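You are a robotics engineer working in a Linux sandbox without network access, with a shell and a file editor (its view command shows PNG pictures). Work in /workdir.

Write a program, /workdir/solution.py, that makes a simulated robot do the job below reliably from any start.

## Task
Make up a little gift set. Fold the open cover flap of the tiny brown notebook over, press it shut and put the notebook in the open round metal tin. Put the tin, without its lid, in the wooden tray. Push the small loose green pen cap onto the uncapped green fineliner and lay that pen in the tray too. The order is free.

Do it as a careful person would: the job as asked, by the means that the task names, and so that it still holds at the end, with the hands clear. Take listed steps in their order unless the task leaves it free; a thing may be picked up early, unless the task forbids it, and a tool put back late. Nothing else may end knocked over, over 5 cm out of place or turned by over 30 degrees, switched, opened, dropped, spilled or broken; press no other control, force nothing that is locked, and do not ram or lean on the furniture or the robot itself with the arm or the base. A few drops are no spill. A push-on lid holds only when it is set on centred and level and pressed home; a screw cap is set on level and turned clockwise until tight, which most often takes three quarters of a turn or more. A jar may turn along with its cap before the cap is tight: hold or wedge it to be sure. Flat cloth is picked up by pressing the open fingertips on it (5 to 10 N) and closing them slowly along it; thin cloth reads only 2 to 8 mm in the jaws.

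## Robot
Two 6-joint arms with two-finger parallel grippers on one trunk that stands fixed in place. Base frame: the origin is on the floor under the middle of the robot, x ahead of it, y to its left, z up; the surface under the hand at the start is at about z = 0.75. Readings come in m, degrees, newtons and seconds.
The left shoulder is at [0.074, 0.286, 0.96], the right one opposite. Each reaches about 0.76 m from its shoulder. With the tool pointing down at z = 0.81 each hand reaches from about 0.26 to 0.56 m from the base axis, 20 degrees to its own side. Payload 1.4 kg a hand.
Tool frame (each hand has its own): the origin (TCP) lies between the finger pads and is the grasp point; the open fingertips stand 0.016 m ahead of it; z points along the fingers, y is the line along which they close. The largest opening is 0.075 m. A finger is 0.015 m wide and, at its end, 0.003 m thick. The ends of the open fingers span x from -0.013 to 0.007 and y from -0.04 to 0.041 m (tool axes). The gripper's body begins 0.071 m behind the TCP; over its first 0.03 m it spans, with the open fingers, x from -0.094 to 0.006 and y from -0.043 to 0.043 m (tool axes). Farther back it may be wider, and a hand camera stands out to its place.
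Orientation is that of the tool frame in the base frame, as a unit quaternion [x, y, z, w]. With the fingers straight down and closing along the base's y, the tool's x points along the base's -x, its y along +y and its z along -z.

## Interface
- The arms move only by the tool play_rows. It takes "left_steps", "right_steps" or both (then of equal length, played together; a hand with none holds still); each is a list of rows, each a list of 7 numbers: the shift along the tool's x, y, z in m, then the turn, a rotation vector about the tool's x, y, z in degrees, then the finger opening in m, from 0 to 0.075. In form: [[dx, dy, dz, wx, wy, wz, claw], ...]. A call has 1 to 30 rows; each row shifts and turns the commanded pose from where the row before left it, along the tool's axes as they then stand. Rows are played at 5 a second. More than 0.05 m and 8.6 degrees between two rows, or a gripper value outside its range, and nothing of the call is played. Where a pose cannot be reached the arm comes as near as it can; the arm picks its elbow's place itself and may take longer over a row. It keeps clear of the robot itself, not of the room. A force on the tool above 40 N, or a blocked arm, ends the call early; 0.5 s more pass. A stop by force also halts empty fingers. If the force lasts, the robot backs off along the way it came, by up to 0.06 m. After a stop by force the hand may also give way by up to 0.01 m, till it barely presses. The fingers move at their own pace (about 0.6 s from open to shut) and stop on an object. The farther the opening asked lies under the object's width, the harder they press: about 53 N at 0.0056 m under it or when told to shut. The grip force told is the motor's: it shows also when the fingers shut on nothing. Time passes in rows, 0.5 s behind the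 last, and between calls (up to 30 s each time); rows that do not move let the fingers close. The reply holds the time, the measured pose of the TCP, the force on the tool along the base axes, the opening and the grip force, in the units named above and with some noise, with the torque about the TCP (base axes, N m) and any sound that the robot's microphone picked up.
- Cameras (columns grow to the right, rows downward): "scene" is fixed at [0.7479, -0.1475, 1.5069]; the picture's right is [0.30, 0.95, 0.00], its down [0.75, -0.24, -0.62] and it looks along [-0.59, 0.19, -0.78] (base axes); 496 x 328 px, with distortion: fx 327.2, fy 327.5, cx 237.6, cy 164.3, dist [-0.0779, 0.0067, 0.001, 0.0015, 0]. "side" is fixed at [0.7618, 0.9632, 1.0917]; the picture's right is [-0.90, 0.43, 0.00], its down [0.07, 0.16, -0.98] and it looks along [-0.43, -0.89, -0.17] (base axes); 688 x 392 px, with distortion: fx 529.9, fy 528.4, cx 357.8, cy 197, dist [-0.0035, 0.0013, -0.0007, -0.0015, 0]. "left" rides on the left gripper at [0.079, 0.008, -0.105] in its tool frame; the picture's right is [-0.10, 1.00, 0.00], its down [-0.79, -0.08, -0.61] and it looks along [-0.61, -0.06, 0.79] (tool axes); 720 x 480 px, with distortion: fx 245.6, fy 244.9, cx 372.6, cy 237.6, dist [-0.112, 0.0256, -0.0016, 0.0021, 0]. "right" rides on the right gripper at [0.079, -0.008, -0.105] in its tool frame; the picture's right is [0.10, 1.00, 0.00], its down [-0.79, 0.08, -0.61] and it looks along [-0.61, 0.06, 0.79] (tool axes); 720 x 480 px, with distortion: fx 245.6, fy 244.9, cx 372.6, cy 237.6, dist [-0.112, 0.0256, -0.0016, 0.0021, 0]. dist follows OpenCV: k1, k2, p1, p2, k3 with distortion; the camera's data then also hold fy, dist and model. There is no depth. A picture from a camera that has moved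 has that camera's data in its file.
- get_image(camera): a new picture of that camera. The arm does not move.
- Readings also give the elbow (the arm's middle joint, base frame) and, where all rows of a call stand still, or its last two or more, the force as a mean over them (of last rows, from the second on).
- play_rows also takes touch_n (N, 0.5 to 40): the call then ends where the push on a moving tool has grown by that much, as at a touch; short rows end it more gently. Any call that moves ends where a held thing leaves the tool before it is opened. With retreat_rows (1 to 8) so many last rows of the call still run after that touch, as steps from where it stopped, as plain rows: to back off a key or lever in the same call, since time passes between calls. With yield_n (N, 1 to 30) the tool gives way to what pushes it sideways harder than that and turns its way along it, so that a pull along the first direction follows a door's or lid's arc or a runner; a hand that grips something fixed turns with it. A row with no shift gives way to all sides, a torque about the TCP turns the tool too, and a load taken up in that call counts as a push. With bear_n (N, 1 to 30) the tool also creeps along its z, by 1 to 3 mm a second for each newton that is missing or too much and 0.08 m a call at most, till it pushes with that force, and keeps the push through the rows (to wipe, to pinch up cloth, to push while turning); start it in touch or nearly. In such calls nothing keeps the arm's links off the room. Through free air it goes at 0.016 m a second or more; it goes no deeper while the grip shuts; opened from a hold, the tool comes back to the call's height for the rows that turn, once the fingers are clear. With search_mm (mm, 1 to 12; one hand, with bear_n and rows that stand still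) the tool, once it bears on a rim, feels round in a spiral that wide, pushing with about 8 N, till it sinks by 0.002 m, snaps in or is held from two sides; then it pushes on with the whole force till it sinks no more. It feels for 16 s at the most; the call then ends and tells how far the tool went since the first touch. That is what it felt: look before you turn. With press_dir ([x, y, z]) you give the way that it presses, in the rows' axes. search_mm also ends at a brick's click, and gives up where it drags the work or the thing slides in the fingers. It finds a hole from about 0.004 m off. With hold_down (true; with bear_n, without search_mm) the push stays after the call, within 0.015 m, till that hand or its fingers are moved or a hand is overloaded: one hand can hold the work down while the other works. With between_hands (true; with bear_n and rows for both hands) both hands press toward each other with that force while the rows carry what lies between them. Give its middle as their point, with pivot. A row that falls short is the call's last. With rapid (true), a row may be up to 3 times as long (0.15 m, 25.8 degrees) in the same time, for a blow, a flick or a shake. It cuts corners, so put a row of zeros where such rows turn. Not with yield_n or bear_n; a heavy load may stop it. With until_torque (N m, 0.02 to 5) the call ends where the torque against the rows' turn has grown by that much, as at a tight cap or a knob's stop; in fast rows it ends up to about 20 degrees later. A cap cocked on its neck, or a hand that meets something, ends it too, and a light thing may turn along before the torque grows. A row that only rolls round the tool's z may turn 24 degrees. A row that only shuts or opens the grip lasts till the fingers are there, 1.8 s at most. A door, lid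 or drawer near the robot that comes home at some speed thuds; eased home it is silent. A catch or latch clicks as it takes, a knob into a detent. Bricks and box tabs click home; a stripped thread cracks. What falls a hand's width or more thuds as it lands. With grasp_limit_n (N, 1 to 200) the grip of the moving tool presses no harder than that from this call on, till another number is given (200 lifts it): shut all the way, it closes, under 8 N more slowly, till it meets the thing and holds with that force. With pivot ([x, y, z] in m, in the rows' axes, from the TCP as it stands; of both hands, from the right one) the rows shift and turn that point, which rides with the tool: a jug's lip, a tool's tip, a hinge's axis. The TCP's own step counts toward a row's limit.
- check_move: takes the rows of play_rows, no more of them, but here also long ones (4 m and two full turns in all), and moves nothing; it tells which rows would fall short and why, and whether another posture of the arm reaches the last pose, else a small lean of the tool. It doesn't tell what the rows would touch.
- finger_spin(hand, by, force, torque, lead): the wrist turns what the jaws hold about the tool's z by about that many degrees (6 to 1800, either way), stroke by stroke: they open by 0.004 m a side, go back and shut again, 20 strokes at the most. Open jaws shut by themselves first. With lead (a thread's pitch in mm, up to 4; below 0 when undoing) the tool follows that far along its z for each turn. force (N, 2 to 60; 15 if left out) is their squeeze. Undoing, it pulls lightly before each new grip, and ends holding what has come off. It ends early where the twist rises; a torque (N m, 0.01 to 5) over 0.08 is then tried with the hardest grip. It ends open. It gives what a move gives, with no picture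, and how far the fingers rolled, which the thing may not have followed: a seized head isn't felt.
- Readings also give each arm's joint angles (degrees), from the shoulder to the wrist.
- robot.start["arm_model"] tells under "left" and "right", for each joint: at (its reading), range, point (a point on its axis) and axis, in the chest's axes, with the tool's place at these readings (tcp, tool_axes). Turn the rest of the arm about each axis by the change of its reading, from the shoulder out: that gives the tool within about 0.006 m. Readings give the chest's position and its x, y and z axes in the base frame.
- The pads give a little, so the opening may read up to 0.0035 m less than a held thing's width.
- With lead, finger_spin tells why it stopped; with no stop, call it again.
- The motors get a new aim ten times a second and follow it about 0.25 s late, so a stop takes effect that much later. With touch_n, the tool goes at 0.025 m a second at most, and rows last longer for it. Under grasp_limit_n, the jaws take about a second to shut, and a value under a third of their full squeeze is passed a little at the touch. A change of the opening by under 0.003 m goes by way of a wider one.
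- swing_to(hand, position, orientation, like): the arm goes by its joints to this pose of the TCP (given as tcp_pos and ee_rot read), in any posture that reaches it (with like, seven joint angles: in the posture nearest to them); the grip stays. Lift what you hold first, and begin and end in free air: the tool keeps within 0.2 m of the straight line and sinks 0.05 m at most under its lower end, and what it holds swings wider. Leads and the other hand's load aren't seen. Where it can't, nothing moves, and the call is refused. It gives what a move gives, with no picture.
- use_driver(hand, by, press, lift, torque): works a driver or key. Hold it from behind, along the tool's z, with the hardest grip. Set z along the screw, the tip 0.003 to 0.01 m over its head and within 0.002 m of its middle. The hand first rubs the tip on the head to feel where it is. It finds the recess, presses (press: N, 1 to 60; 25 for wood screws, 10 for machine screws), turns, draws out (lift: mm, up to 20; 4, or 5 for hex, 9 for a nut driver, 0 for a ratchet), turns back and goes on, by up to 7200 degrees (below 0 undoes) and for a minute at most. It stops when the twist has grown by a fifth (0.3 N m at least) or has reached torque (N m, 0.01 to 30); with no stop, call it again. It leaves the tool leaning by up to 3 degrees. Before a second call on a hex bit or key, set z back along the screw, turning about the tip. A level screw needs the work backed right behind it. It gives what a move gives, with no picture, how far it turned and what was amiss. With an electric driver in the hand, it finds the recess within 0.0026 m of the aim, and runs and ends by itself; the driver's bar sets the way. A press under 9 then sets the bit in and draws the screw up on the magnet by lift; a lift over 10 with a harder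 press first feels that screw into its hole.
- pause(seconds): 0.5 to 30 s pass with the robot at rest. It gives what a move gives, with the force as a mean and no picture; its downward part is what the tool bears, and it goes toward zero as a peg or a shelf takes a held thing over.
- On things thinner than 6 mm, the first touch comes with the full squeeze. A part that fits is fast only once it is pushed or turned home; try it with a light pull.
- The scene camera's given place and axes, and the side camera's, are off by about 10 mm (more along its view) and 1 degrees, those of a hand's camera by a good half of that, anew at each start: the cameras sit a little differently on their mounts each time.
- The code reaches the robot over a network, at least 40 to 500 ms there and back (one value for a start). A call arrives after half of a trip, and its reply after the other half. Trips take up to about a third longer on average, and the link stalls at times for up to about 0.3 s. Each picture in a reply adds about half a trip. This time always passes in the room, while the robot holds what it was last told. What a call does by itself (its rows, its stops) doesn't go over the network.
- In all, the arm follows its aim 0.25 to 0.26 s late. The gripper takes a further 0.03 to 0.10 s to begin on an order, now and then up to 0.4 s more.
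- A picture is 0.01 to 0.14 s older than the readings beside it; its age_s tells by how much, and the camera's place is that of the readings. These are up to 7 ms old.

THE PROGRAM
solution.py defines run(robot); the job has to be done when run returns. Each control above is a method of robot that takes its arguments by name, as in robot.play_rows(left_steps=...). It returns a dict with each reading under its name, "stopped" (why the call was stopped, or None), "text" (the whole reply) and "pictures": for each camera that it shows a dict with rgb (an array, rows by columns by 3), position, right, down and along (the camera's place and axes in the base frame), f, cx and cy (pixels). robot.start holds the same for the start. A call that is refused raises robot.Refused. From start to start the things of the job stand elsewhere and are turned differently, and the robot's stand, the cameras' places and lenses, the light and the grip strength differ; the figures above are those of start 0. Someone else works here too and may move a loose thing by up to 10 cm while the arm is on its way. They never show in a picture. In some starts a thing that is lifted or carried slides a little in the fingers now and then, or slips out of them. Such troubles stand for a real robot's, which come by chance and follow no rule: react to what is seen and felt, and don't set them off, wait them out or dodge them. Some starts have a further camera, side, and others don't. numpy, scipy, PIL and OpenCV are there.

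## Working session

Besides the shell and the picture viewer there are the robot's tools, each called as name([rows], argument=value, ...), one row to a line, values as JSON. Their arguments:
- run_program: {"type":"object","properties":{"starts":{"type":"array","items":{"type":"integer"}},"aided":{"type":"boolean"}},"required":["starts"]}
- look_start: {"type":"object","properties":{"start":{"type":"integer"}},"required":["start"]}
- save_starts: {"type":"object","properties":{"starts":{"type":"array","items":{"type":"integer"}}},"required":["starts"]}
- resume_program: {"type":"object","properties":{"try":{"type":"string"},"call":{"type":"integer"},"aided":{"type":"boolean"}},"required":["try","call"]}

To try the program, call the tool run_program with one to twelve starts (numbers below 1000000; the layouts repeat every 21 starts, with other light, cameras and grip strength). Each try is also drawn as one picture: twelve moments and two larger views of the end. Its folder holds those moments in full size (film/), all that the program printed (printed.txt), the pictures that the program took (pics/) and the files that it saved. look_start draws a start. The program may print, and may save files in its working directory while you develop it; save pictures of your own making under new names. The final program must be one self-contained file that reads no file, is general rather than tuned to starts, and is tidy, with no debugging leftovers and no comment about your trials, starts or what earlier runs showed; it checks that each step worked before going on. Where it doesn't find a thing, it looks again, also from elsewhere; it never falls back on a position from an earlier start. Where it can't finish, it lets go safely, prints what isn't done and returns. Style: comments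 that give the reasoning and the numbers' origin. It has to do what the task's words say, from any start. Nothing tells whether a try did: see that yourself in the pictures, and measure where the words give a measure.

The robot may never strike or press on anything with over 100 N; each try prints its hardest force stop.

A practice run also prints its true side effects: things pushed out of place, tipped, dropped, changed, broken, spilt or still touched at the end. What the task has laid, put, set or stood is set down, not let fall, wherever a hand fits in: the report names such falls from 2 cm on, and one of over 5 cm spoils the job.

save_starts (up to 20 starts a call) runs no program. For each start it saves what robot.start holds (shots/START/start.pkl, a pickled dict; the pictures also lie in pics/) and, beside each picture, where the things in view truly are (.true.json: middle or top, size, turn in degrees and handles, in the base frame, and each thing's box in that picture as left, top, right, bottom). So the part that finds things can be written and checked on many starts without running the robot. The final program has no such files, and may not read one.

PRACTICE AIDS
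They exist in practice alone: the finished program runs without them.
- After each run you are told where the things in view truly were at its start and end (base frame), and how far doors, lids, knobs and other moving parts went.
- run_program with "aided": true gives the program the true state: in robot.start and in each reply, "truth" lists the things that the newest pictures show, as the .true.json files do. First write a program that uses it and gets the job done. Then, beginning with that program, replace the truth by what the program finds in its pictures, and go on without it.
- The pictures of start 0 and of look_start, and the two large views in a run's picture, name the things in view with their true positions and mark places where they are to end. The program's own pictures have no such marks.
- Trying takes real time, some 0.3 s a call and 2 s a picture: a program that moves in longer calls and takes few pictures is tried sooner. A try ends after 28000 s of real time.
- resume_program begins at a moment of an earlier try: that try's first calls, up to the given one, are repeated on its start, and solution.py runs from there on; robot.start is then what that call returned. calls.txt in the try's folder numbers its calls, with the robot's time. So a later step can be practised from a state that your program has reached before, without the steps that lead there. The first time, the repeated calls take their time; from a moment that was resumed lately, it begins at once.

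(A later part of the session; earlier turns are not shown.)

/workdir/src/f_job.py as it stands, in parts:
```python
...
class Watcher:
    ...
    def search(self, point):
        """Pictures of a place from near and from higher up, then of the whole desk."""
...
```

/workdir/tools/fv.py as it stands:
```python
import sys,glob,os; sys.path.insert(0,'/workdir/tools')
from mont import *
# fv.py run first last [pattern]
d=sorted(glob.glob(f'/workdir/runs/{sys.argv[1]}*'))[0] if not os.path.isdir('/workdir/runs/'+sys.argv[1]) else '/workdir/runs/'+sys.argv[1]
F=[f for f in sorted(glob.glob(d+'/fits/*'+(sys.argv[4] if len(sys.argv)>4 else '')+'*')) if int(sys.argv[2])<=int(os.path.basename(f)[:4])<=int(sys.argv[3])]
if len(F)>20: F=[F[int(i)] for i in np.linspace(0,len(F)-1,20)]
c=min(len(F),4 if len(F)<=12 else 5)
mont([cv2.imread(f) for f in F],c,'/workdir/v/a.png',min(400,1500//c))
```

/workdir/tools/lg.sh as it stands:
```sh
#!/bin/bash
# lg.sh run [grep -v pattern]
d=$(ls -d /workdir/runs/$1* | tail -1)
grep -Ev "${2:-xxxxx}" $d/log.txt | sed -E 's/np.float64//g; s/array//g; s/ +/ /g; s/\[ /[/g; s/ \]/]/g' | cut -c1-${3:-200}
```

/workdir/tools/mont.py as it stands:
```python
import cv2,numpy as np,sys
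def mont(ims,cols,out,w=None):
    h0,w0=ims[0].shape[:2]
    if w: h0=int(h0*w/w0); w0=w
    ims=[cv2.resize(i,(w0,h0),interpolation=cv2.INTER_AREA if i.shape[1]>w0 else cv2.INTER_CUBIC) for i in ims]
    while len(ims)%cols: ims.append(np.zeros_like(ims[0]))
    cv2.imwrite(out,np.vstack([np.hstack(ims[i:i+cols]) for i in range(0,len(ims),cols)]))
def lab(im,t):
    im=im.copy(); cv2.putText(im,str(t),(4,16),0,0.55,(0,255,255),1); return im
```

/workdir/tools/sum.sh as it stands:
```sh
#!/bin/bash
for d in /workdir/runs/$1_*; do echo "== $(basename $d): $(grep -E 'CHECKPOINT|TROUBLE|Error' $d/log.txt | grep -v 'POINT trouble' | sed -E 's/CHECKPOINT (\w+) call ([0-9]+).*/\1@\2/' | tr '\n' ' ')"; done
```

run_program(starts=[0,6,10,1,3,7], aided=true)

```text
start 0: the program ran to its end; ended at 498 s after 365 calls; force stops 0; side effects: none; picture: runs/028_start0/film.png
truly, at the start (base frame, m): tiny notebook cover middle [0.32, -0.163, 0.764], turned to 131.4 degrees (shut 0.0, open 180.0); tiny notebook middle [0.32, -0.134, 0.753], turned -90.0 degrees; round tin middle [0.214, -0.083, 0.764], turned -163.0 degrees; wooden display tray middle [0.486, 0.073, 0.759], turned 86.0 degrees; fineliner pen middle [0.219, 0.08, 0.755], turned -90.0 degrees; tiny notebook charm middle [0.351, -0.156, 0.755], turned to 0.0 degrees (shut -70.0, open 70.0); pen cap middle [0.291, 0.141, 0.756], turned -45.0 degrees; eighth tiny notebook leaf middle [0.32, -0.134, 0.756], turned to 0.0 degrees (shut 0.0, open 180.0); pen cap middle [0.525, -0.256, 0.756], turned -123.0 degrees; pen cap middle [0.528, -0.275, 0.756], turned -134.0 degrees; fineliner pen middle [0.534, -0.297, 0.755], turned 45.0 degrees; pen cap middle [0.533, -0.316, 0.756],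 turned -150.0 degrees; twelfth tiny sketchbook leaf middle [0.505, -0.387, 0.759], turned to 6.8 degrees (shut 0.0, open 180.0); eleventh tiny sketchbook leaf middle [0.504, -0.387, 0.758], turned to 4.7 degrees (shut 0.0, open 180.0); tiny sketchbook middle [0.505, -0.386, 0.753], turned -89.0 degrees; thirteenth tiny sketchbook leaf middle [0.505, -0.41, 0.769], turned to 111.0 degrees (shut 0.0, open 180.0)
truly, at the end (base frame, m): tiny notebook cover middle [0.498, 0.019, 0.768], turned to -0.0 degrees (shut 0.0, open 180.0); tiny notebook middle [0.497, 0.018, 0.764], turned 151.0 degrees; round tin middle [0.493, 0.016, 0.768], turned 84.0 degrees; wooden display tray middle [0.487, 0.071, 0.759], turned 87.0 degrees; fineliner pen middle [0.488, 0.092, 0.76], turned 145.0 degrees; thirteenth tiny sketchbook leaf middle [0.505, -0.41, 0.769], turned to 111.0 degrees (shut 0.0, open 180.0); tiny sketchbook cover middle [0.505, -0.415, 0.766], turned to 126.2 degrees (shut 0.0, open 180.0); twelfth tiny sketchbook leaf middle [0.505, -0.387, 0.759], turned to 6.8 degrees (shut 0.0, open 180.0); tiny sketchbook middle [0.505, -0.386, 0.753], turned -89.0 degrees; cobalt gel pen middle [0.529, -0.457, 0.757], turned 151.0 degrees; gel pen middle [0.532, -0.495, 0.757], turned 138.0 degrees; pen cap middle [0.533, -0.316, 0.756], turned -150.0 degrees; fineliner pen middle [0.534, -0.297, 0.755], turned 45.0 degrees; pen cap middle [0.528, -0.275, 0.756], turned -134.0 degrees; fineliner pen middle [0.559, -0.362, 0.755], turned -150.0 degrees; pen cap middle [0.525, -0.256, 0.756], turned -123.0 degrees
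truly, parts that move: tiny notebook cover turns from 0 (shut) to 180 (open) degrees: 131.4 at the start, -0 to 131.4 on the way, -0 at the end; tiny notebook charm turns from -70 (shut) to 70 (open) degrees: 0 at the start, -70 to 1.2 on the way, -59.8 at the end; eighth tiny notebook leaf turns from 0 (shut) to 180 (open) degrees: 0 at the start, 0 to 0 on the way, -0 at the end; twelfth tiny sketchbook leaf turns from 0 (shut) to 180 (open) degrees: 6.8 at the start, 6.8 to 6.8 on the way, 6.8 at the end; eleventh tiny sketchbook leaf turns from 0 (shut) to 180 (open) degrees: 4.7 at the start, 4.7 to 4.7 on the way, 4.7 at the end; thirteenth tiny sketchbook leaf turns from 0 (shut) to 180 (open) degrees: 111 at the start, 111 to 111 on the way, 111 at the end; fourteenth tiny sketchbook leaf turns from 0 (shut) to 180 (open) degrees: 114 at the start, 114 to 114 on the way, 114 at the end; tiny sketchbook cover turns from 0 (shut) to 180 (open) degrees: 126.2 at the start, 126.2 to 126.2 on the way, 126.2 at the end
Done: the shut notebook in the tin, in the tray.
Done: the capped pen in the tray.

start 6: the program ran to its end; ended at 485 s after 292 calls; force stops 0; side effects: none; picture: runs/028_start6/film.png
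truly, at the start (base frame, m): tiny notebook cover middle [0.47, -0.213, 0.764], turned to 131.4 degrees (shut 0.0, open 180.0); tiny notebook middle [0.47, -0.184, 0.753], turned -90.0 degrees; round tin middle [0.357, -0.063, 0.764], turned 80.0 degrees; wooden display tray middle [0.517, -0.023, 0.759], turned -90.0 degrees; fineliner pen middle [0.369, 0.03, 0.755], turned -90.0 degrees; pen cap middle [0.441, 0.091, 0.756], turned -45.0 degrees; eighth tiny notebook leaf middle [0.47, -0.184, 0.756], turned to 0.0 degrees (shut 0.0, open 180.0)
truly, at the end (base frame, m): tiny notebook cover middle [0.527, -0.07, 0.768], turned to -0.0 degrees (shut 0.0, open 180.0); tiny notebook middle [0.526, -0.071, 0.764], turned -152.0 degrees; round tin middle [0.525, -0.076, 0.768], turned 16.0 degrees; wooden display tray middle [0.517, -0.021, 0.759], turned -90.0 degrees; fineliner pen middle [0.519, 0.003, 0.76], turned -32.0 degrees; thirteenth tiny sketchbook leaf middle [0.655, -0.46, 0.769], turned to 111.0 degrees (shut 0.0, open 180.0); twelfth tiny sketchbook leaf middle [0.655, -0.437, 0.759], turned to 6.8 degrees (shut 0.0, open 180.0); tiny sketchbook cover middle [0.655, -0.465, 0.766], turned to 126.2 degrees (shut 0.0, open 180.0); tiny sketchbook middle [0.655, -0.436, 0.753], turned -89.0 degrees; pen cap middle [0.678, -0.325, 0.756], turned -134.0 degrees; pen cap middle [0.683, -0.366, 0.756], turned -150.0 degrees; pen cap middle [0.675, -0.306, 0.756], turned -123.0 degrees; fineliner pen middle [0.684, -0.347, 0.755], turned 45.0 degrees; cobalt pen button middle [0.646, -0.568, 0.755], slid to -0.0 (shut 0.0, open 0.006); coral pen button middle [0.637, -0.597, 0.755], slid to -0.0 (shut 0.0, open 0.006); cobalt gel pen middle [0.679,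 -0.507, 0.757], turned 151.0 degrees
truly, parts that move: tiny notebook cover turns from 0 (shut) to 180 (open) degrees: 131.4 at the start, -0 to 131.4 on the way, -0 at the end; eighth tiny notebook leaf turns from 0 (shut) to 180 (open) degrees: 0 at the start, 0 to 0 on the way, -0 at the end; thirteenth tiny sketchbook leaf turns from 0 (shut) to 180 (open) degrees: 111 at the start, 111 to 111 on the way, 111 at the end; twelfth tiny sketchbook leaf turns from 0 (shut) to 180 (open) degrees: 6.8 at the start, 6.8 to 6.8 on the way, 6.8 at the end; eleventh tiny sketchbook leaf turns from 0 (shut) to 180 (open) degrees: 4.7 at the start, 4.7 to 4.7 on the way, 4.7 at the end; tiny sketchbook cover turns from 0 (shut) to 180 (open) degrees: 126.2 at the start, 126.2 to 126.2 on the way, 126.2 at the end; tiny notebook charm turns from -70 (shut) to 70 (open) degrees: 0 at the start, -70 to 1.2 on the way, -44.2 at the end; tenth tiny sketchbook leaf turns from 0 (shut) to 180 (open) degrees: 3.2 at the start, 3.2 to 3.2 on the way, 3.2 at the end
Done: the shut notebook in the tin, in the tray.
Done: the capped pen in the tray.

start 10: the program ran to its end; ended at 453 s after 339 calls; force stops 0; side effects: none; picture: runs/028_start10/film.png
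truly, at the start (base frame, m): tiny notebook cover middle [0.32, -0.213, 0.764], turned to 131.4 degrees (shut 0.0, open 180.0); tiny notebook middle [0.32, -0.184, 0.753], turned -90.0 degrees; round tin middle [0.411, -0.172, 0.764], turned -23.0 degrees; wooden display tray middle [0.427, 0.029, 0.759], turned -105.0 degrees; fineliner pen middle [0.219, 0.03, 0.755], turned -90.0 degrees; pen cap middle [0.291, 0.091, 0.756], turned -45.0 degrees; tiny notebook charm middle [0.351, -0.206, 0.755], turned to 0.0 degrees (shut -70.0, open 70.0); eighth tiny notebook leaf middle [0.32, -0.184, 0.756], turned to 0.0 degrees (shut 0.0, open 180.0); pen cap middle [0.525, -0.306, 0.756], turned -123.0 degrees; pen cap middle [0.528, -0.325, 0.756], turned -134.0 degrees; fineliner pen middle [0.534, -0.347, 0.755], turned 45.0 degrees; pen cap middle [0.533, -0.366, 0.756], turned -150.0 degrees; twelfth tiny sketchbook leaf middle [0.505, -0.437, 0.759], turned to 6.8 degrees (shut 0.0, open 180.0); eleventh tiny sketchbook leaf middle [0.504, -0.437, 0.758], turned to 4.7 degrees (shut 0.0, open 180.0); thirteenth tiny sketchbook leaf middle [0.505, -0.46, 0.769], turned to 111.0 degrees (shut 0.0, open 180.0); tiny sketchbook middle [0.505, -0.436, 0.753], turned -89.0 degrees
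truly, at the end (base frame, m): tiny notebook cover middle [0.421, -0.019, 0.769], turned to 5.6 degrees (shut 0.0, open 180.0); tiny notebook middle [0.422, -0.02, 0.764], turned -135.0 degrees; round tin middle [0.422, -0.025, 0.768], turned -146.0 degrees; wooden display tray middle [0.427, 0.029, 0.759], turned -106.0 degrees; fineliner pen middle [0.433, 0.052, 0.76], turned -47.0 degrees; thirteenth tiny sketchbook leaf middle [0.505, -0.46, 0.769], turned to 111.0 degrees (shut 0.0, open 180.0); twelfth tiny sketchbook leaf middle [0.505, -0.437, 0.759], turned to 6.8 degrees (shut 0.0, open 180.0); eleventh tiny sketchbook leaf middle [0.504, -0.437, 0.758], turned to 4.7 degrees (shut 0.0, open 180.0); tiny sketchbook cover middle [0.505, -0.465, 0.766], turned to 126.2 degrees (shut 0.0, open 180.0); tenth tiny sketchbook leaf middle [0.505, -0.437, 0.757], turned to 3.2 degrees (shut 0.0, open 180.0); ninth tiny sketchbook leaf middle [0.505, -0.437, 0.757], turned to 2.2 degrees (shut 0.0, open 180.0); eighth tiny sketchbook leaf middle [0.504, -0.437, 0.756], turned to 1.2 degrees (shut 0.0, open 180.0); seventh tiny sketchbook leaf middle [0.505, -0.437, 0.755], turned to 0.7 degrees (shut 0.0, open 180.0); sixth tiny sketchbook leaf middle [0.504, -0.436, 0.755], turned to 0.2 degrees (shut 0.0, open 180.0); fifth tiny sketchbook leaf middle [0.504, -0.437, 0.754], turned to -0.0 degrees (shut 0.0, open 180.0); third tiny sketchbook leaf middle [0.504, -0.437, 0.753], turned to -0.0 degrees (shut 0.0, open 180.0)
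truly, parts that move: tiny notebook cover turns from 0 (shut) to 180 (open) degrees: 131.4 at the start, -0 to 131.4 on the way, 5.6 at the end; tiny notebook charm turns from -70 (shut) to 70 (open) degrees: 0 at the start, -70 to 1.5 on the way, -42.5 at the end; eighth tiny notebook leaf turns from 0 (shut) to 180 (open) degrees: 0 at the start, 0 to 0 on the way, -0 at the end; twelfth tiny sketchbook leaf turns from 0 (shut) to 180 (open) degrees: 6.8 at the start, 6.8 to 6.8 on the way, 6.8 at the end; eleventh tiny sketchbook leaf turns from 0 (shut) to 180 (open) degrees: 4.7 at the start, 4.7 to 4.7 on the way, 4.7 at the end; thirteenth tiny sketchbook leaf turns from 0 (shut) to 180 (open) degrees: 111 at the start, 111 to 111 on the way, 111 at the end; tiny sketchbook cover turns from 0 (shut) to 180 (open) degrees: 126.2 at the start, 126.2 to 126.2 on the way, 126.2 at the end; seventh tiny notebook leaf turns from 0 (shut) to 180 (open) degrees: 0 at the start, 0 to 0 on the way, -0 at the end
Done: the shut notebook in the tin, in the tray.
Done: the capped pen in the tray.

start 1: the program ran to its end; ended at 438 s after 287 calls; force stops 0; side effects: none; picture: runs/028_start1/film.png
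truly, at the start (base frame, m): tiny notebook cover middle [0.37, -0.163, 0.764], turned to 131.4 degrees (shut 0.0, open 180.0); tiny notebook middle [0.37, -0.134, 0.753], turned -90.0 degrees; round tin middle [0.293, -0.035, 0.764], turned -34.0 degrees; wooden display tray middle [0.534, 0.061, 0.759], turned -87.0 degrees; fineliner pen middle [0.269, 0.08, 0.755], turned -90.0 degrees; eighth tiny notebook leaf middle [0.37, -0.134, 0.756], turned to 0.0 degrees (shut 0.0, open 180.0); tiny notebook charm middle [0.401, -0.156, 0.755], turned to 0.0 degrees (shut -70.0, open 70.0); pen cap middle [0.341, 0.141, 0.756], turned -45.0 degrees; pen cap middle [0.575, -0.256, 0.756], turned -123.0 degrees; pen cap middle [0.578, -0.275, 0.756], turned -134.0 degrees; fineliner pen middle [0.584, -0.297, 0.755], turned 45.0 degrees; pen cap middle [0.583, -0.316, 0.756], turned -150.0 degrees; twelfth tiny sketchbook leaf middle [0.555, -0.387, 0.759], turned to 6.8 degrees (shut 0.0, open 180.0); tiny sketchbook middle [0.555, -0.386, 0.753], turned -89.0 degrees; fineliner pen middle [0.622, -0.287, 0.755], turned -123.0 degrees; thirteenth tiny sketchbook leaf middle [0.555, -0.41, 0.769], turned to 111.0 degrees (shut 0.0, open 180.0)
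truly, at the end (base frame, m): tiny notebook cover middle [0.547, 0.122, 0.767], turned to -0.0 degrees (shut 0.0, open 180.0); tiny notebook middle [0.546, 0.122, 0.763], turned 165.0 degrees; round tin middle [0.542, 0.119, 0.768], turned 151.0 degrees; wooden display tray middle [0.536, 0.063, 0.759], turned -86.0 degrees; fineliner pen middle [0.539, 0.038, 0.76], turned -144.0 degrees; thirteenth tiny sketchbook leaf middle [0.555, -0.41, 0.769], turned to 111.0 degrees (shut 0.0, open 180.0); tiny sketchbook cover middle [0.555, -0.415, 0.766], turned to 126.2 degrees (shut 0.0, open 180.0); twelfth tiny sketchbook leaf middle [0.555, -0.387, 0.759], turned to 6.8 degrees (shut 0.0, open 180.0); eleventh tiny sketchbook leaf middle [0.554, -0.387, 0.758], turned to 4.7 degrees (shut 0.0, open 180.0); tiny sketchbook middle [0.555, -0.386, 0.753], turned -89.0 degrees; cobalt gel pen middle [0.579, -0.457, 0.757], turned 151.0 degrees; pen cap middle [0.583, -0.316, 0.756], turned -150.0 degrees; gel pen middle [0.582, -0.495, 0.757], turned 138.0 degrees; fineliner pen middle [0.584, -0.297, 0.755], turned 45.0 degrees; pen cap middle [0.578, -0.275, 0.756], turned -134.0 degrees; pen cap middle [0.575, -0.256, 0.756], turned -123.0 degrees
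truly, parts that move: tiny notebook cover turns from 0 (shut) to 180 (open) degrees: 131.4 at the start, -0 to 131.4 on the way, -0 at the end; eighth tiny notebook leaf turns from 0 (shut) to 180 (open) degrees: 0 at the start, 0 to 0 on the way, -0 at the end; tiny notebook charm turns from -70 (shut) to 70 (open) degrees: 0 at the start, -70 to 0.8 on the way, -41 at the end; twelfth tiny sketchbook leaf turns from 0 (shut) to 180 (open) degrees: 6.8 at the start, 6.8 to 6.8 on the way, 6.8 at the end; thirteenth tiny sketchbook leaf turns from 0 (shut) to 180 (open) degrees: 111 at the start, 111 to 111 on the way, 111 at the end; tiny sketchbook cover turns from 0 (shut) to 180 (open) degrees: 126.2 at the start, 126.2 to 126.2 on the way, 126.2 at the end; seventh tiny notebook leaf turns from 0 (shut) to 180 (open) degrees: 0 at the start, 0 to 0 on the way, 0 at the end; sixth tiny notebook leaf turns from 0 (shut) to 180 (open) degrees: 0 at the start, 0 to 0 on the way, 0 at the end
Done: the shut notebook in the tin, in the tray.
Done: the capped pen in the tray.

start 3: the program ran to its end; ended at 545 s after 310 calls; force stops 0; side effects: none; picture: runs/028_start3/film.png
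truly, at the start (base frame, m): tiny notebook cover middle [0.37, -0.113, 0.764], turned to 131.4 degrees (shut 0.0, open 180.0); tiny notebook middle [0.37, -0.084, 0.753], turned -90.0 degrees; round tin middle [0.263, 0.035, 0.764], turned 101.0 degrees; wooden display tray middle [0.515, 0.129, 0.759], turned 91.0 degrees; fineliner pen middle [0.269, 0.13, 0.755], turned -90.0 degrees; pen cap middle [0.341, 0.191, 0.756], turned -45.0 degrees; eighth tiny notebook leaf middle [0.37, -0.084, 0.756], turned to 0.0 degrees (shut 0.0, open 180.0); tiny notebook charm middle [0.401, -0.106, 0.755], turned to 0.0 degrees (shut -70.0, open 70.0); pen cap middle [0.575, -0.206, 0.756], turned -123.0 degrees; pen cap middle [0.578, -0.225, 0.756], turned -134.0 degrees; art brush middle [0.63, 0.2, 0.755], turned -90.0 degrees; fineliner pen middle [0.584, -0.247, 0.755], turned 45.0 degrees; pen cap middle [0.583, -0.266, 0.756], turned -150.0 degrees; twelfth tiny sketchbook leaf middle [0.555, -0.337, 0.759], turned to 6.8 degrees (shut 0.0, open 180.0); eleventh tiny sketchbook leaf middle [0.554, -0.337, 0.758], turned to 4.7 degrees (shut 0.0, open 180.0); tiny sketchbook middle [0.555, -0.336, 0.753], turned -89.0 degrees
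truly, at the end (base frame, m): tiny notebook cover middle [0.526, 0.069, 0.768], turned to -0.0 degrees (shut 0.0, open 180.0); tiny notebook middle [0.525, 0.069, 0.764], turned 38.0 degrees; round tin middle [0.526, 0.075, 0.768], turned -42.0 degrees; wooden display tray middle [0.515, 0.128, 0.759], turned 91.0 degrees; fineliner pen middle [0.514, 0.147, 0.76], turned 150.0 degrees; thirteenth tiny sketchbook leaf middle [0.555, -0.36, 0.769], turned to 111.0 degrees (shut 0.0, open 180.0); fourteenth tiny sketchbook leaf middle [0.555, -0.362, 0.768], turned to 114.0 degrees (shut 0.0, open 180.0); tiny sketchbook cover middle [0.555, -0.365, 0.766], turned to 126.2 degrees (shut 0.0, open 180.0); twelfth tiny sketchbook leaf middle [0.555, -0.337, 0.759], turned to 6.8 degrees (shut 0.0, open 180.0); tiny sketchbook middle [0.555, -0.336, 0.753], turned -89.0 degrees; cobalt gel pen middle [0.579, -0.407, 0.757], turned 151.0 degrees; gel pen middle [0.582, -0.445, 0.757], turned 138.0 degrees; pen cap middle [0.543, 0.195, 0.761], turned 150.0 degrees; pen cap middle [0.583, -0.266, 0.756], turned -150.0 degrees; navy gel pen middle [0.611, -0.444, 0.756], turned -44.0 degrees; light gel pen middle [0.607, -0.47, 0.756], turned -47.0 degrees
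truly, parts that move: tiny notebook cover turns from 0 (shut) to 180 (open) degrees: 131.4 at the start, -0 to 131.4 on the way, -0 at the end; eighth tiny notebook leaf turns from 0 (shut) to 180 (open) degrees: 0 at the start, 0 to 0 on the way, -0 at the end; tiny notebook charm turns from -70 (shut) to 70 (open) degrees: 0 at the start, -70 to 0.9 on the way, -43.1 at the end; twelfth tiny sketchbook leaf turns from 0 (shut) to 180 (open) degrees: 6.8 at the start, 6.8 to 6.8 on the way, 6.8 at the end; eleventh tiny sketchbook leaf turns from 0 (shut) to 180 (open) degrees: 4.7 at the start, 4.7 to 4.7 on the way, 4.7 at the end; thirteenth tiny sketchbook leaf turns from 0 (shut) to 180 (open) degrees: 111 at the start, 111 to 111 on the way, 111 at the end; tiny sketchbook cover turns from 0 (shut) to 180 (open) degrees: 126.2 at the start, 126.2 to 126.2 on the way, 126.2 at the end; tenth tiny sketchbook leaf turns from 0 (shut) to 180 (open) degrees: 3.2 at the start, 3.2 to 3.2 on the way, 3.2 at the end
Done: the shut notebook in the tin, in the tray.
Done: the capped pen in the tray.

start 7: the program ran to its end; ended at 484 s after 369 calls; force stops 0; side effects: none; picture: runs/028_start7/film.png
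truly, at the start (base frame, m): tiny notebook cover middle [0.42, -0.113, 0.764], turned to 131.4 degrees (shut 0.0, open 180.0); tiny notebook middle [0.42, -0.084, 0.753], turned -90.0 degrees; round tin middle [0.549, -0.014, 0.764], turned -150.0 degrees; wooden display tray middle [0.561, 0.164, 0.759], turned -85.0 degrees; fineliner pen middle [0.319, 0.13, 0.755], turned -90.0 degrees; eighth tiny notebook leaf middle [0.42, -0.084, 0.756], turned to 0.0 degrees (shut 0.0, open 180.0); pen cap middle [0.391, 0.191, 0.756], turned -45.0 degrees; tiny notebook charm middle [0.451, -0.106, 0.755], turned to 0.0 degrees (shut -70.0, open 70.0); pen cap middle [0.625, -0.206, 0.756], turned -123.0 degrees; pen cap middle [0.628, -0.225, 0.756], turned -134.0 degrees; fineliner pen middle [0.634, -0.247, 0.755], turned 45.0 degrees; pen cap middle [0.633, -0.266, 0.756], turned -150.0 degrees; twelfth tiny sketchbook leaf middle [0.605, -0.337, 0.759], turned to 6.8 degrees (shut 0.0, open 180.0); tiny sketchbook middle [0.605, -0.336, 0.753], turned -89.0 degrees; thirteenth tiny sketchbook leaf middle [0.605, -0.36, 0.769], turned to 111.0 degrees (shut 0.0, open 180.0); art brush middle [0.68, 0.2, 0.755], turned -90.0 degrees
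truly, at the end (base frame, m): tiny notebook cover middle [0.568, 0.108, 0.768], turned to -0.0 degrees (shut 0.0, open 180.0); tiny notebook middle [0.568, 0.109, 0.764], turned 14.0 degrees; round tin middle [0.575, 0.111, 0.768], turned -169.0 degrees; wooden display tray middle [0.56, 0.165, 0.759], turned -85.0 degrees; fineliner pen middle [0.564, 0.188, 0.76], turned -27.0 degrees; thirteenth tiny sketchbook leaf middle [0.605, -0.36, 0.769], turned to 111.0 degrees (shut 0.0, open 180.0); tiny sketchbook cover middle [0.605, -0.365, 0.766], turned to 126.2 degrees (shut 0.0, open 180.0); twelfth tiny sketchbook leaf middle [0.605, -0.337, 0.759], turned to 6.8 degrees (shut 0.0, open 180.0); tiny sketchbook middle [0.605, -0.336, 0.753], turned -89.0 degrees; cobalt gel pen middle [0.629, -0.407, 0.757], turned 151.0 degrees; gel pen middle [0.632, -0.445, 0.757], turned 138.0 degrees; pen cap middle [0.633, -0.266, 0.756], turned -150.0 degrees; fineliner pen middle [0.634, -0.247, 0.755], turned 45.0 degrees; navy gel pen middle [0.661, -0.444, 0.756], turned -44.0 degrees; light gel pen middle [0.657, -0.47, 0.756], turned -47.0 degrees; pen cap middle [0.628, -0.225, 0.756], turned -134.0 degrees
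truly, parts that move: tiny notebook cover turns from 0 (shut) to 180 (open) degrees: 131.4 at the start, -0 to 131.4 on the way, -0 at the end; eighth tiny notebook leaf turns from 0 (shut) to 180 (open) degrees: 0 at the start, 0 to 0 on the way, -0 at the end; tiny notebook charm turns from -70 (shut) to 70 (open) degrees: 0 at the start, -70 to 0.8 on the way, -58.9 at the end; twelfth tiny sketchbook leaf turns from 0 (shut) to 180 (open) degrees: 6.8 at the start, 6.8 to 6.8 on the way, 6.8 at the end; thirteenth tiny sketchbook leaf turns from 0 (shut) to 180 (open) degrees: 111 at the start, 111 to 111 on the way, 111 at the end; tiny sketchbook cover turns from 0 (shut) to 180 (open) degrees: 126.2 at the start, 126.2 to 126.2 on the way, 126.2 at the end; eleventh tiny sketchbook leaf turns from 0 (shut) to 180 (open) degrees: 4.7 at the start, 4.7 to 4.7 on the way, 4.7 at the end; tenth tiny sketchbook leaf turns from 0 (shut) to 180 (open) degrees: 3.2 at the start, 3.2 to 3.2 on the way, 3.2 at the end
Done: the shut notebook in the tin, in the tray.
Done: the capped pen in the tray.
```

```bash
cd /workdir; tools/sum.sh 028
```

```text
== 028_start0: calib@42 fold@64 notebook@130 tin@167 lined@273 cap@325 pen@364 
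== 028_start1: calib@42 fold@66 notebook@99 tin@135 lined@184 cap@233 pen@274 
== 028_start10: calib@42 fold@65 notebook@102 tin@135 lined@249 cap@297 pen@336 
== 028_start3: calib@42 fold@63 notebook@101 tin@135 lined@211 cap@267 pen@309 
== 028_start6: calib@42 fold@64 notebook@101 tin@137 lined@189 cap@254 pen@291 
== 028_start7: calib@42 fold@63 notebook@129 tin@169 lined@248 cap@302 pen@348 
```

```bash
cd /workdir && cat > tools/ev.py <<'E'
import sys,glob,re,numpy as np
# events of interest in a run's logs
for d in sorted(glob.glob(f'/workdir/runs/{sys.argv[1]}*')):
    out=[]
    for l in open(d+'/log.txt'):
        m=re.search(r'spot\[(\d+)\] ([a-z ]+) \[.*moved \[(.*)\]',l)
        if m and np.hypot(*np.array(m[3].split(),float)[:2])>10: out.append(f'moved:{m[2]}@{m[1]}{np.array(m[3].split(),float)[:2].round()}')
        m=re.search(r'spot\[(\d+)\] ([a-z ]+) NOT',l)
        if m: out.append(f'no:{m[2]}@{m[1]}')
        m=re.search(r'slid \[(.*?)\] \[(.*?)\]',l)
        if m and (np.linalg.norm(np.array(m[1].split(),float))>4 or np.abs(np.array(m[2].split(),float)[1:]).max()>8): out.append(f'slid{np.array(m[1].split(),float).round()}{np.array(m[2].split(),float)[1:].round()}')
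    print(d.split('/')[-1],re.sub(r'\.| (?= )','',' '.join(out))[:int(sys.argv[2]) if len(sys.argv)>2 else 600])
E
python tools/ev.py 028; for d in runs/028_* runs/027_start[489] runs/026*; do echo $d $(grep -B1 -A8 -m1 -E "way " $d/log.txt >/dev/null; grep "TRUE notebook" $d/log.txt | tail -2 | sed -E 's/.*\] y\S+ (t\S+ f\S+ cover \S+ charm \S+).*/\1 |/'); done; tools/lg.sh 028_start10 'nudge|call [0-9]+ ' 150 | sed -n '/put shut/,/CHECKPOINT/p' | head -30
```

```text
028_start0 slid[-5 0 0][0 0] no:tin@132 no:capped pen@327
028_start1 slid[2 0 2][ 1 -32] slid[ 1 1 -1][ 1 -29]
028_start10 no:shut notebook@67 no:tin@104 slid[1 1 1][ 1 -15] slid[ 0 1 -1][ 0 -17]
028_start3 slid[4 0 3][22 1] slid[-5 0 -4][-14 -1] slid[-6 0 0][-2 0] no:cap@137
028_start6 no:tin@103 no:pen@137 slid[-1 1 2][ 0 -29] slid[ 1 0 -1][ -0 -28]
028_start7 no:shut notebook@65 slid[ 0 -0 -7][-6 1] slid[-1 1 1][ -0 -16] slid[ 1 1 -2][ 1 -16]
runs/028_start0 t1 f0.757 cover 0.0 charm -47.8 | t5 f0.754 cover -0.0 charm -54.9 |
runs/028_start1 t1 f0.756 cover 0.0 charm -41.8 | t6 f0.754 cover 0.0 charm -45.3 |
runs/028_start10 t3 f0.756 cover 8.8 charm -38.9 | t5 f0.754 cover 7.2 charm -45.2 |
runs/028_start3 t5 f0.754 cover -0.0 charm -52.0 | t5 f0.754 cover 1.8 charm -47.2 |
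runs/028_start6 t3 f0.754 cover 0.0 charm - | t5 f0.754 cover 1.1 charm -51.2 |
runs/028_start7 t2 f0.756 cover -0.0 charm -42.4 | t4 f0.754 cover -0.0 charm -47.5 |
runs/027_start4 t0 f0.754 cover -0.0 charm 70.0 | t0 f0.754 cover 6.2 charm 67.0 |
runs/027_start8 t2 f0.757 cover 7.9 charm -43.0 | t5 f0.754 cover 6.5 charm -50.8 |
runs/027_start9 t2 f0.755 cover -0.0 charm -34.9 | t4 f0.754 cover 0.8 charm -40.0 |
runs/026_start2 t0 f0.754 cover 9.9 charm 70.0 | t0 f0.754 cover 5.9 charm 68.0 |
runs/026_start5 t0 f0.757 cover -0.0 charm -37.9 | t5 f0.754 cover -0.0 charm -45.6 |
put shut notebook cost 3.03 [400.4 -175.7 754.] 75.0 roll 0.0
 TRUE notebook [408 -173 797] y-14.0 t1 f0.795 cover -0.0 charm -70.0
 fit[86] right shut notebook [-2.4 0.3 -0.3] yaw -179.3 tilt [2. 0.] par -0.4 sc 0.88 0.94
 slid [0.1 -0.2 0.2] [-0. 1.2 0.4] 0.88
 spot[86] tin [403.4 -173.4 762.9] yaw 0.0 sc 0.87 0.56 moved [0.3 0. -0.6]
[89 158.9] way right p [403.4 -174.4 775.] err [-1. 0.3 -0.1] [-0.1 0.3 0.] lag [2.5 2.2 5.3] F [0.3 -0.7 1.3] w 36.4 8.3
[90 160.1] way right p [396.3 -178.7 773.9] err [-1.2 1.8 0.7] [0.1 0.5 -0.1] lag [-1.7 1.3 -2.3] F [4.2 2.4 -1.8] w 36.4 8.4
[91 161.6] way right p [397.3 -181.2 766.2] err [-0. -0.6 0.6] [0.1 0. 0.2] lag [0.7 0.1 3.4] F [-3.1 -3. 0.8] w 36.4 8.7
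[92 162.4] lower right p [397.3 -180.3 763.4] err [-0. 0.3 9.8] [0.1 0. 0.2] lag [1. 0.6 4.7] F [-2. -1.7 1.6] w 36.4 8.2
[93 163.4] lower right p [396.4 -180.7 759.8] err [-0.9 -0.1 6.2] [-0.3 0.2 -0.2] lag [1.4 1.1 4.4] F [-5.1 -3. 2.7] w 36.4 9.1
[94 164.2] lower right p [396.2 -180. 758.4] err [-1.2 0.5 4.7] [-0.2 0.4 0.3] lag [1.6 0.2 5.9] F [1.2 0.7 2.] w 36.4 8.2
[95 165.1] lower right p [396.4 -180.2 757.9] err [-1. 0.4 4.3] [-0.3 0.3 0.3] lag [0.7 1.3 7.9] F [-0.3 0. 3.1] w 36.4 8.1
[96 165.9] lower right p [396.8 -180.6 757.2] err [-0.5 -0. 3.6] [-0.1 0.2 -0.] lag [0.5 1. 9.6] F [0. 2.4 4.8] w 36.5 8.9
[97 166.7] lower right p [397.2 -181.3 756.9] err [-0.2 -0.8 3.3] [-0.1 0.2 -0.1] lag [0.1 0.9 11.7] F [-0.6 1.1 4.3] w 36.5 8.7
[97 166.7] down right p [397.2 -181.3 756.9] err [-0.2 -0.8 3.3] [-0.1 0.2 -0.1] lag [0.1 0.9 11.7] F [-0.6 1.1 4.3] w 36.5 8.7
 TRUE notebook [406 -175 760] y-13.0 t3 f0.756 cover 8.8 charm -38.9
 spot[102] tin [398.6 -173.9 762.6] yaw 0.0 sc 0.92 1.00 moved [-4.8 -0.5 -0.9]
 fit[102] right shut notebook [392.4 -176.7 757.5] yaw 74.9 tilt [0. 0.] par 4.4 sc 0.97 1.0
 spot[102] shut notebook [392.4 -176.7 760.9] yaw 74.9 sc 0.97 1.00 moved [-0.3 2.7 3.5]
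 inside shut notebook 1.9
 TRUE notebook [402 -176 759] y-15.0 t5 f0.754 cover 7.2 charm -45.2 tin [406 -173 764] y-25.0 t0 f0.75
 fit[104] right tray [418.3 26.1 750.6] yaw 74.2 tilt [0. 0.] par 0.0 sc 1.0 0.89
 spot[104] tray [418.3 26.1 759.6] yaw 74.2 sc 1.00 0.89 moved [-1.2 -2.4 0.6]
 spot[104] tin NOT SEEN
 spot[106] tin [397.9 -174. 762.7] yaw 0.0 sc 0.91 1.00 moved [-0.7 -0.1 -0.8]
 inside tin 143.4
take tin right cost 0.0 at [30. -22. 15.] pitch -0.0
 spot[108] tin [398. -174.4 762.6] yaw 0.0 sc 0.86 0.85 moved [0.1 -0.4 -0.9]
 spot[110] tin [398.6 -174.6 763.4] yaw 0.0 sc 0.81 0.79 moved [0.6 -0.3 -0.1]
[111 183.4] lower right p [427.7 -195.2 781.2] err [-0.9 1.5 16.2] [-0. 0.2 0.2] lag [2.1 2.9 6.3] F [-0.3 1.2 1.7] w 18.8 0.0
```

View /workdir/runs/028_start10/film.png

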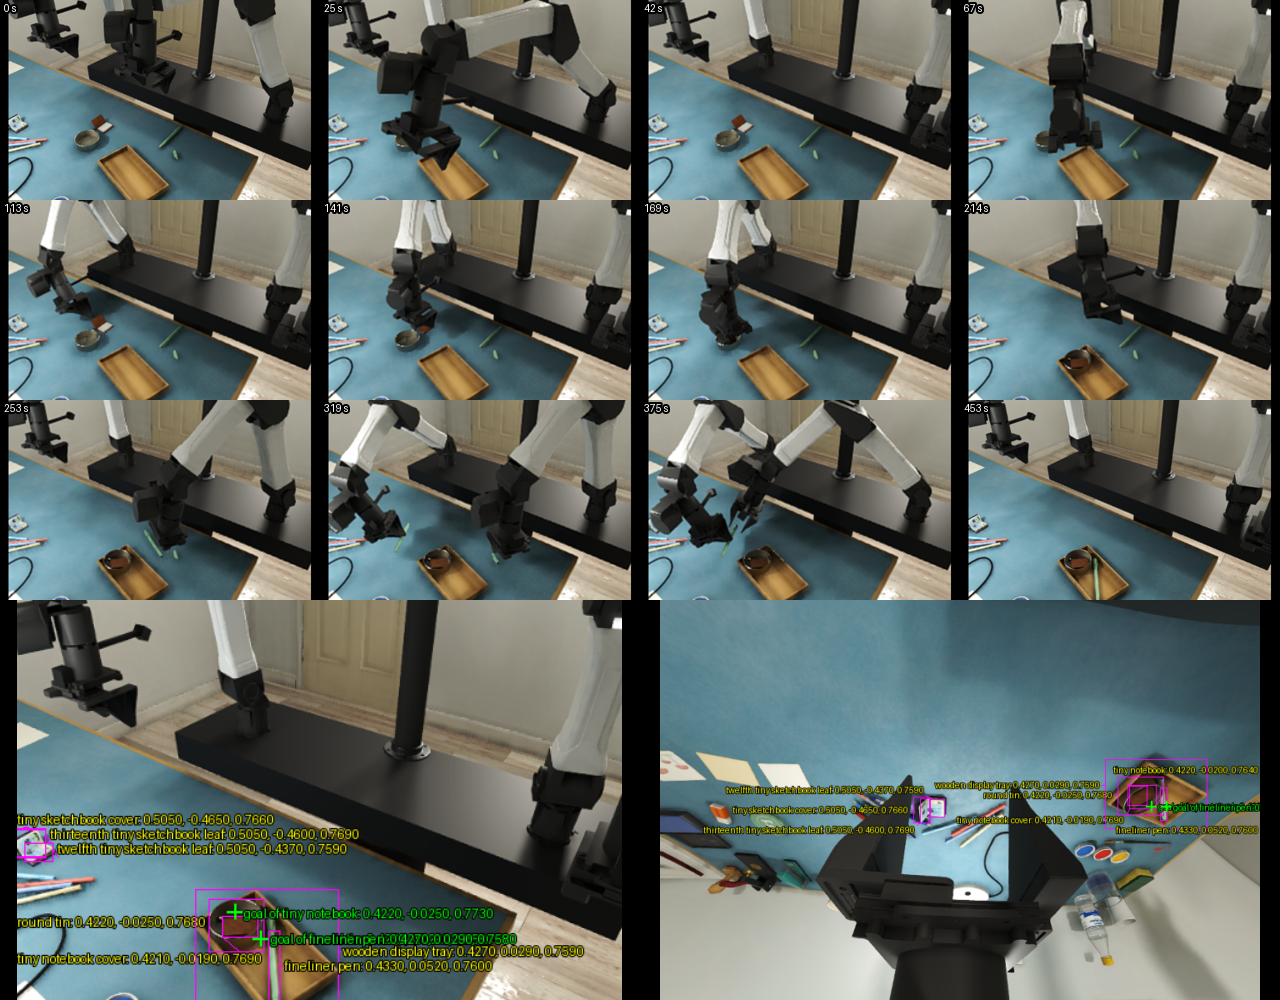

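```bash
cd /workdir && tools/lg.sh 028_start3 'nudge|lower|call [0-9]+ ' 150 | sed -n '/take shut/,/CHECKPOINT/p' | head -26; tools/lg.sh 028_start7 'nudge|lower|call [0-9]+ ' 150 | grep -B3 -A3 -E 'slid \[-?0\.. -?0\.. -[67]'; python tools/fv.py 028_start3 70 101 shut
```

```text
take shut notebook left cost 3.77 at [0.5 0. 1.2] pitch 10.0
 fit[70] left shut notebook [357.5 -75.6 752.] yaw -1.3 tilt [0. 0.] par -0.5 sc 0.94 0.97
 spot[70] shut notebook [357.5 -75.6 755.4] yaw -1.3 sc 0.94 0.97 moved [-1.4 0.4 2.]
 fit[72] left shut notebook [357.7 -75. 751.6] yaw -1.3 tilt [0. 0.] par -0.7 sc 0.95 0.97
 spot[72] shut notebook [357.7 -75. 755.] yaw -1.3 sc 0.95 0.97 moved [0.3 0.6 1.6]
[79 181.9] gripped left p [358.3 -75.8 754.] err [0.1 -0.8 2.8] [-0.2 -0.1 -0.2] lag [1.5 -2.6 10.8] F [-1.9 2.4 2.4] w 37.0 6.6
 TRUE notebook [372 -78 792] y-91.0 t0 f0.79 cover -0.0 charm -70.0
 fit[81] left shut notebook [6.5 0.2 3.9] yaw -179.1 tilt [31.6 0.3] par -8.9 sc 0.81 0.96
 slid [4.5 0.1 3.2] [0.1 21.6 0.8] 0.81
put shut notebook cost 4.56 [252.4 41. 754.] -90.0 roll 0.0
 TRUE notebook [265 32 798] y-179.0 t20 f0.786 cover 0.0 charm -70.0
 fit[83] left shut notebook [0.9 0.4 -0.3] yaw 179.2 tilt [17.9 -0.4] par 1.7 sc 0.94 0.94
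 slid [-4.9 0.2 -4.5] [-0.6 -13.7 -1.4] 0.94
 spot[83] tin [248.6 38.4 766.9] yaw 0.0 sc 0.80 0.67 moved [-1.8 0.3 3.4]
[86 194.3] way left p [245.9 37.6 774.5] err [-1.4 1.4 -1.7] [0.4 0.4 -0.] lag [2.4 -1. 3.] F [-0.3 0.5 1.6] w 37.0 6.7
[87 195.8] way left p [251.2 45.6 772.8] err [-1.3 2. -1.4] [0. 0.3 0.2] lag [1. 0.5 -1.6] F [0.2 -2.1 -0.7] w 37.0 6.8
[88 197.8] way left p [252. 45. 763.7] err [-0.6 1.4 -2.2] [0. 0.2 -0.1] lag [-0.1 0.7 0.5] F [-1.7 3.2 0.2] w 37.0 6.6
[96 206.6] down left p [253.5 41.2 760.2] err [1. -2.4 6.3] [-0.3 -0.2 -0.2] lag [4.2 -4. 17.1] F [0.2 0.9 16.2] w 37.5 8.3
 TRUE notebook [269 37 759] y179.0 t5 f0.754 cover -0.0 charm -52.0
 spot[101] tin [251.7 36.8 766.2] yaw 0.0 sc 0.88 1.00 moved [3.2 -1.6 2.7]
 fit[101] left shut notebook [255.1 41.5 761.4] yaw -89.2 tilt [0. 0.] par 2.6 sc 0.95 0.99
 spot[101] shut notebook [255.1 41.5 764.8] yaw -89.2 sc 0.95 0.99 moved [-2. 0.9 7.4]
 inside shut notebook 1.0
 TRUE notebook [269 37 759] y-180.0 t5 f0.754 cover 1.8 charm -47.2 tin [266 33 764] y99.0 t0 f0.75
 fit[103] left tray [500.1 134. 747.8] yaw 90.5 tilt [0. 0.] par 0.0 sc 1.0 0.59
 spot[103] tray [500.1 134. 756.8] yaw 90.5 sc 1.00 0.59 moved [-2.3 0.8 -2.2]
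[218 306.2] gripped right p [332.8 51.4 754.] err [-1.7 -0.1 4.] [-0.1 0.6 0.1] lag [1.8 1.8 13.3] F [-1.8 -3.2 3.6] w 8.3 54.1
 TRUE pen [326 68 796] y-28.0 t90 f0.79
 fit[220] right pen [39.1 0.1 -6.4] yaw 0.6 tilt [5.5 0.] par 0.0 sc 0.9 0.88
 slid [0.3 -0.4 -6.7] [-0. -5.5 0.6] 0.9
 TRUE pen [418 -122 791] y-58.0 t86 f0.779
 fit[222] right pen [38.6 0.3 -5.5] yaw 0.8 tilt [3.7 0.] par 0.0 sc 0.87 0.8
 slid [-0.6 0.1 2.5] [-0. 1.8 0.2] 0.87
```

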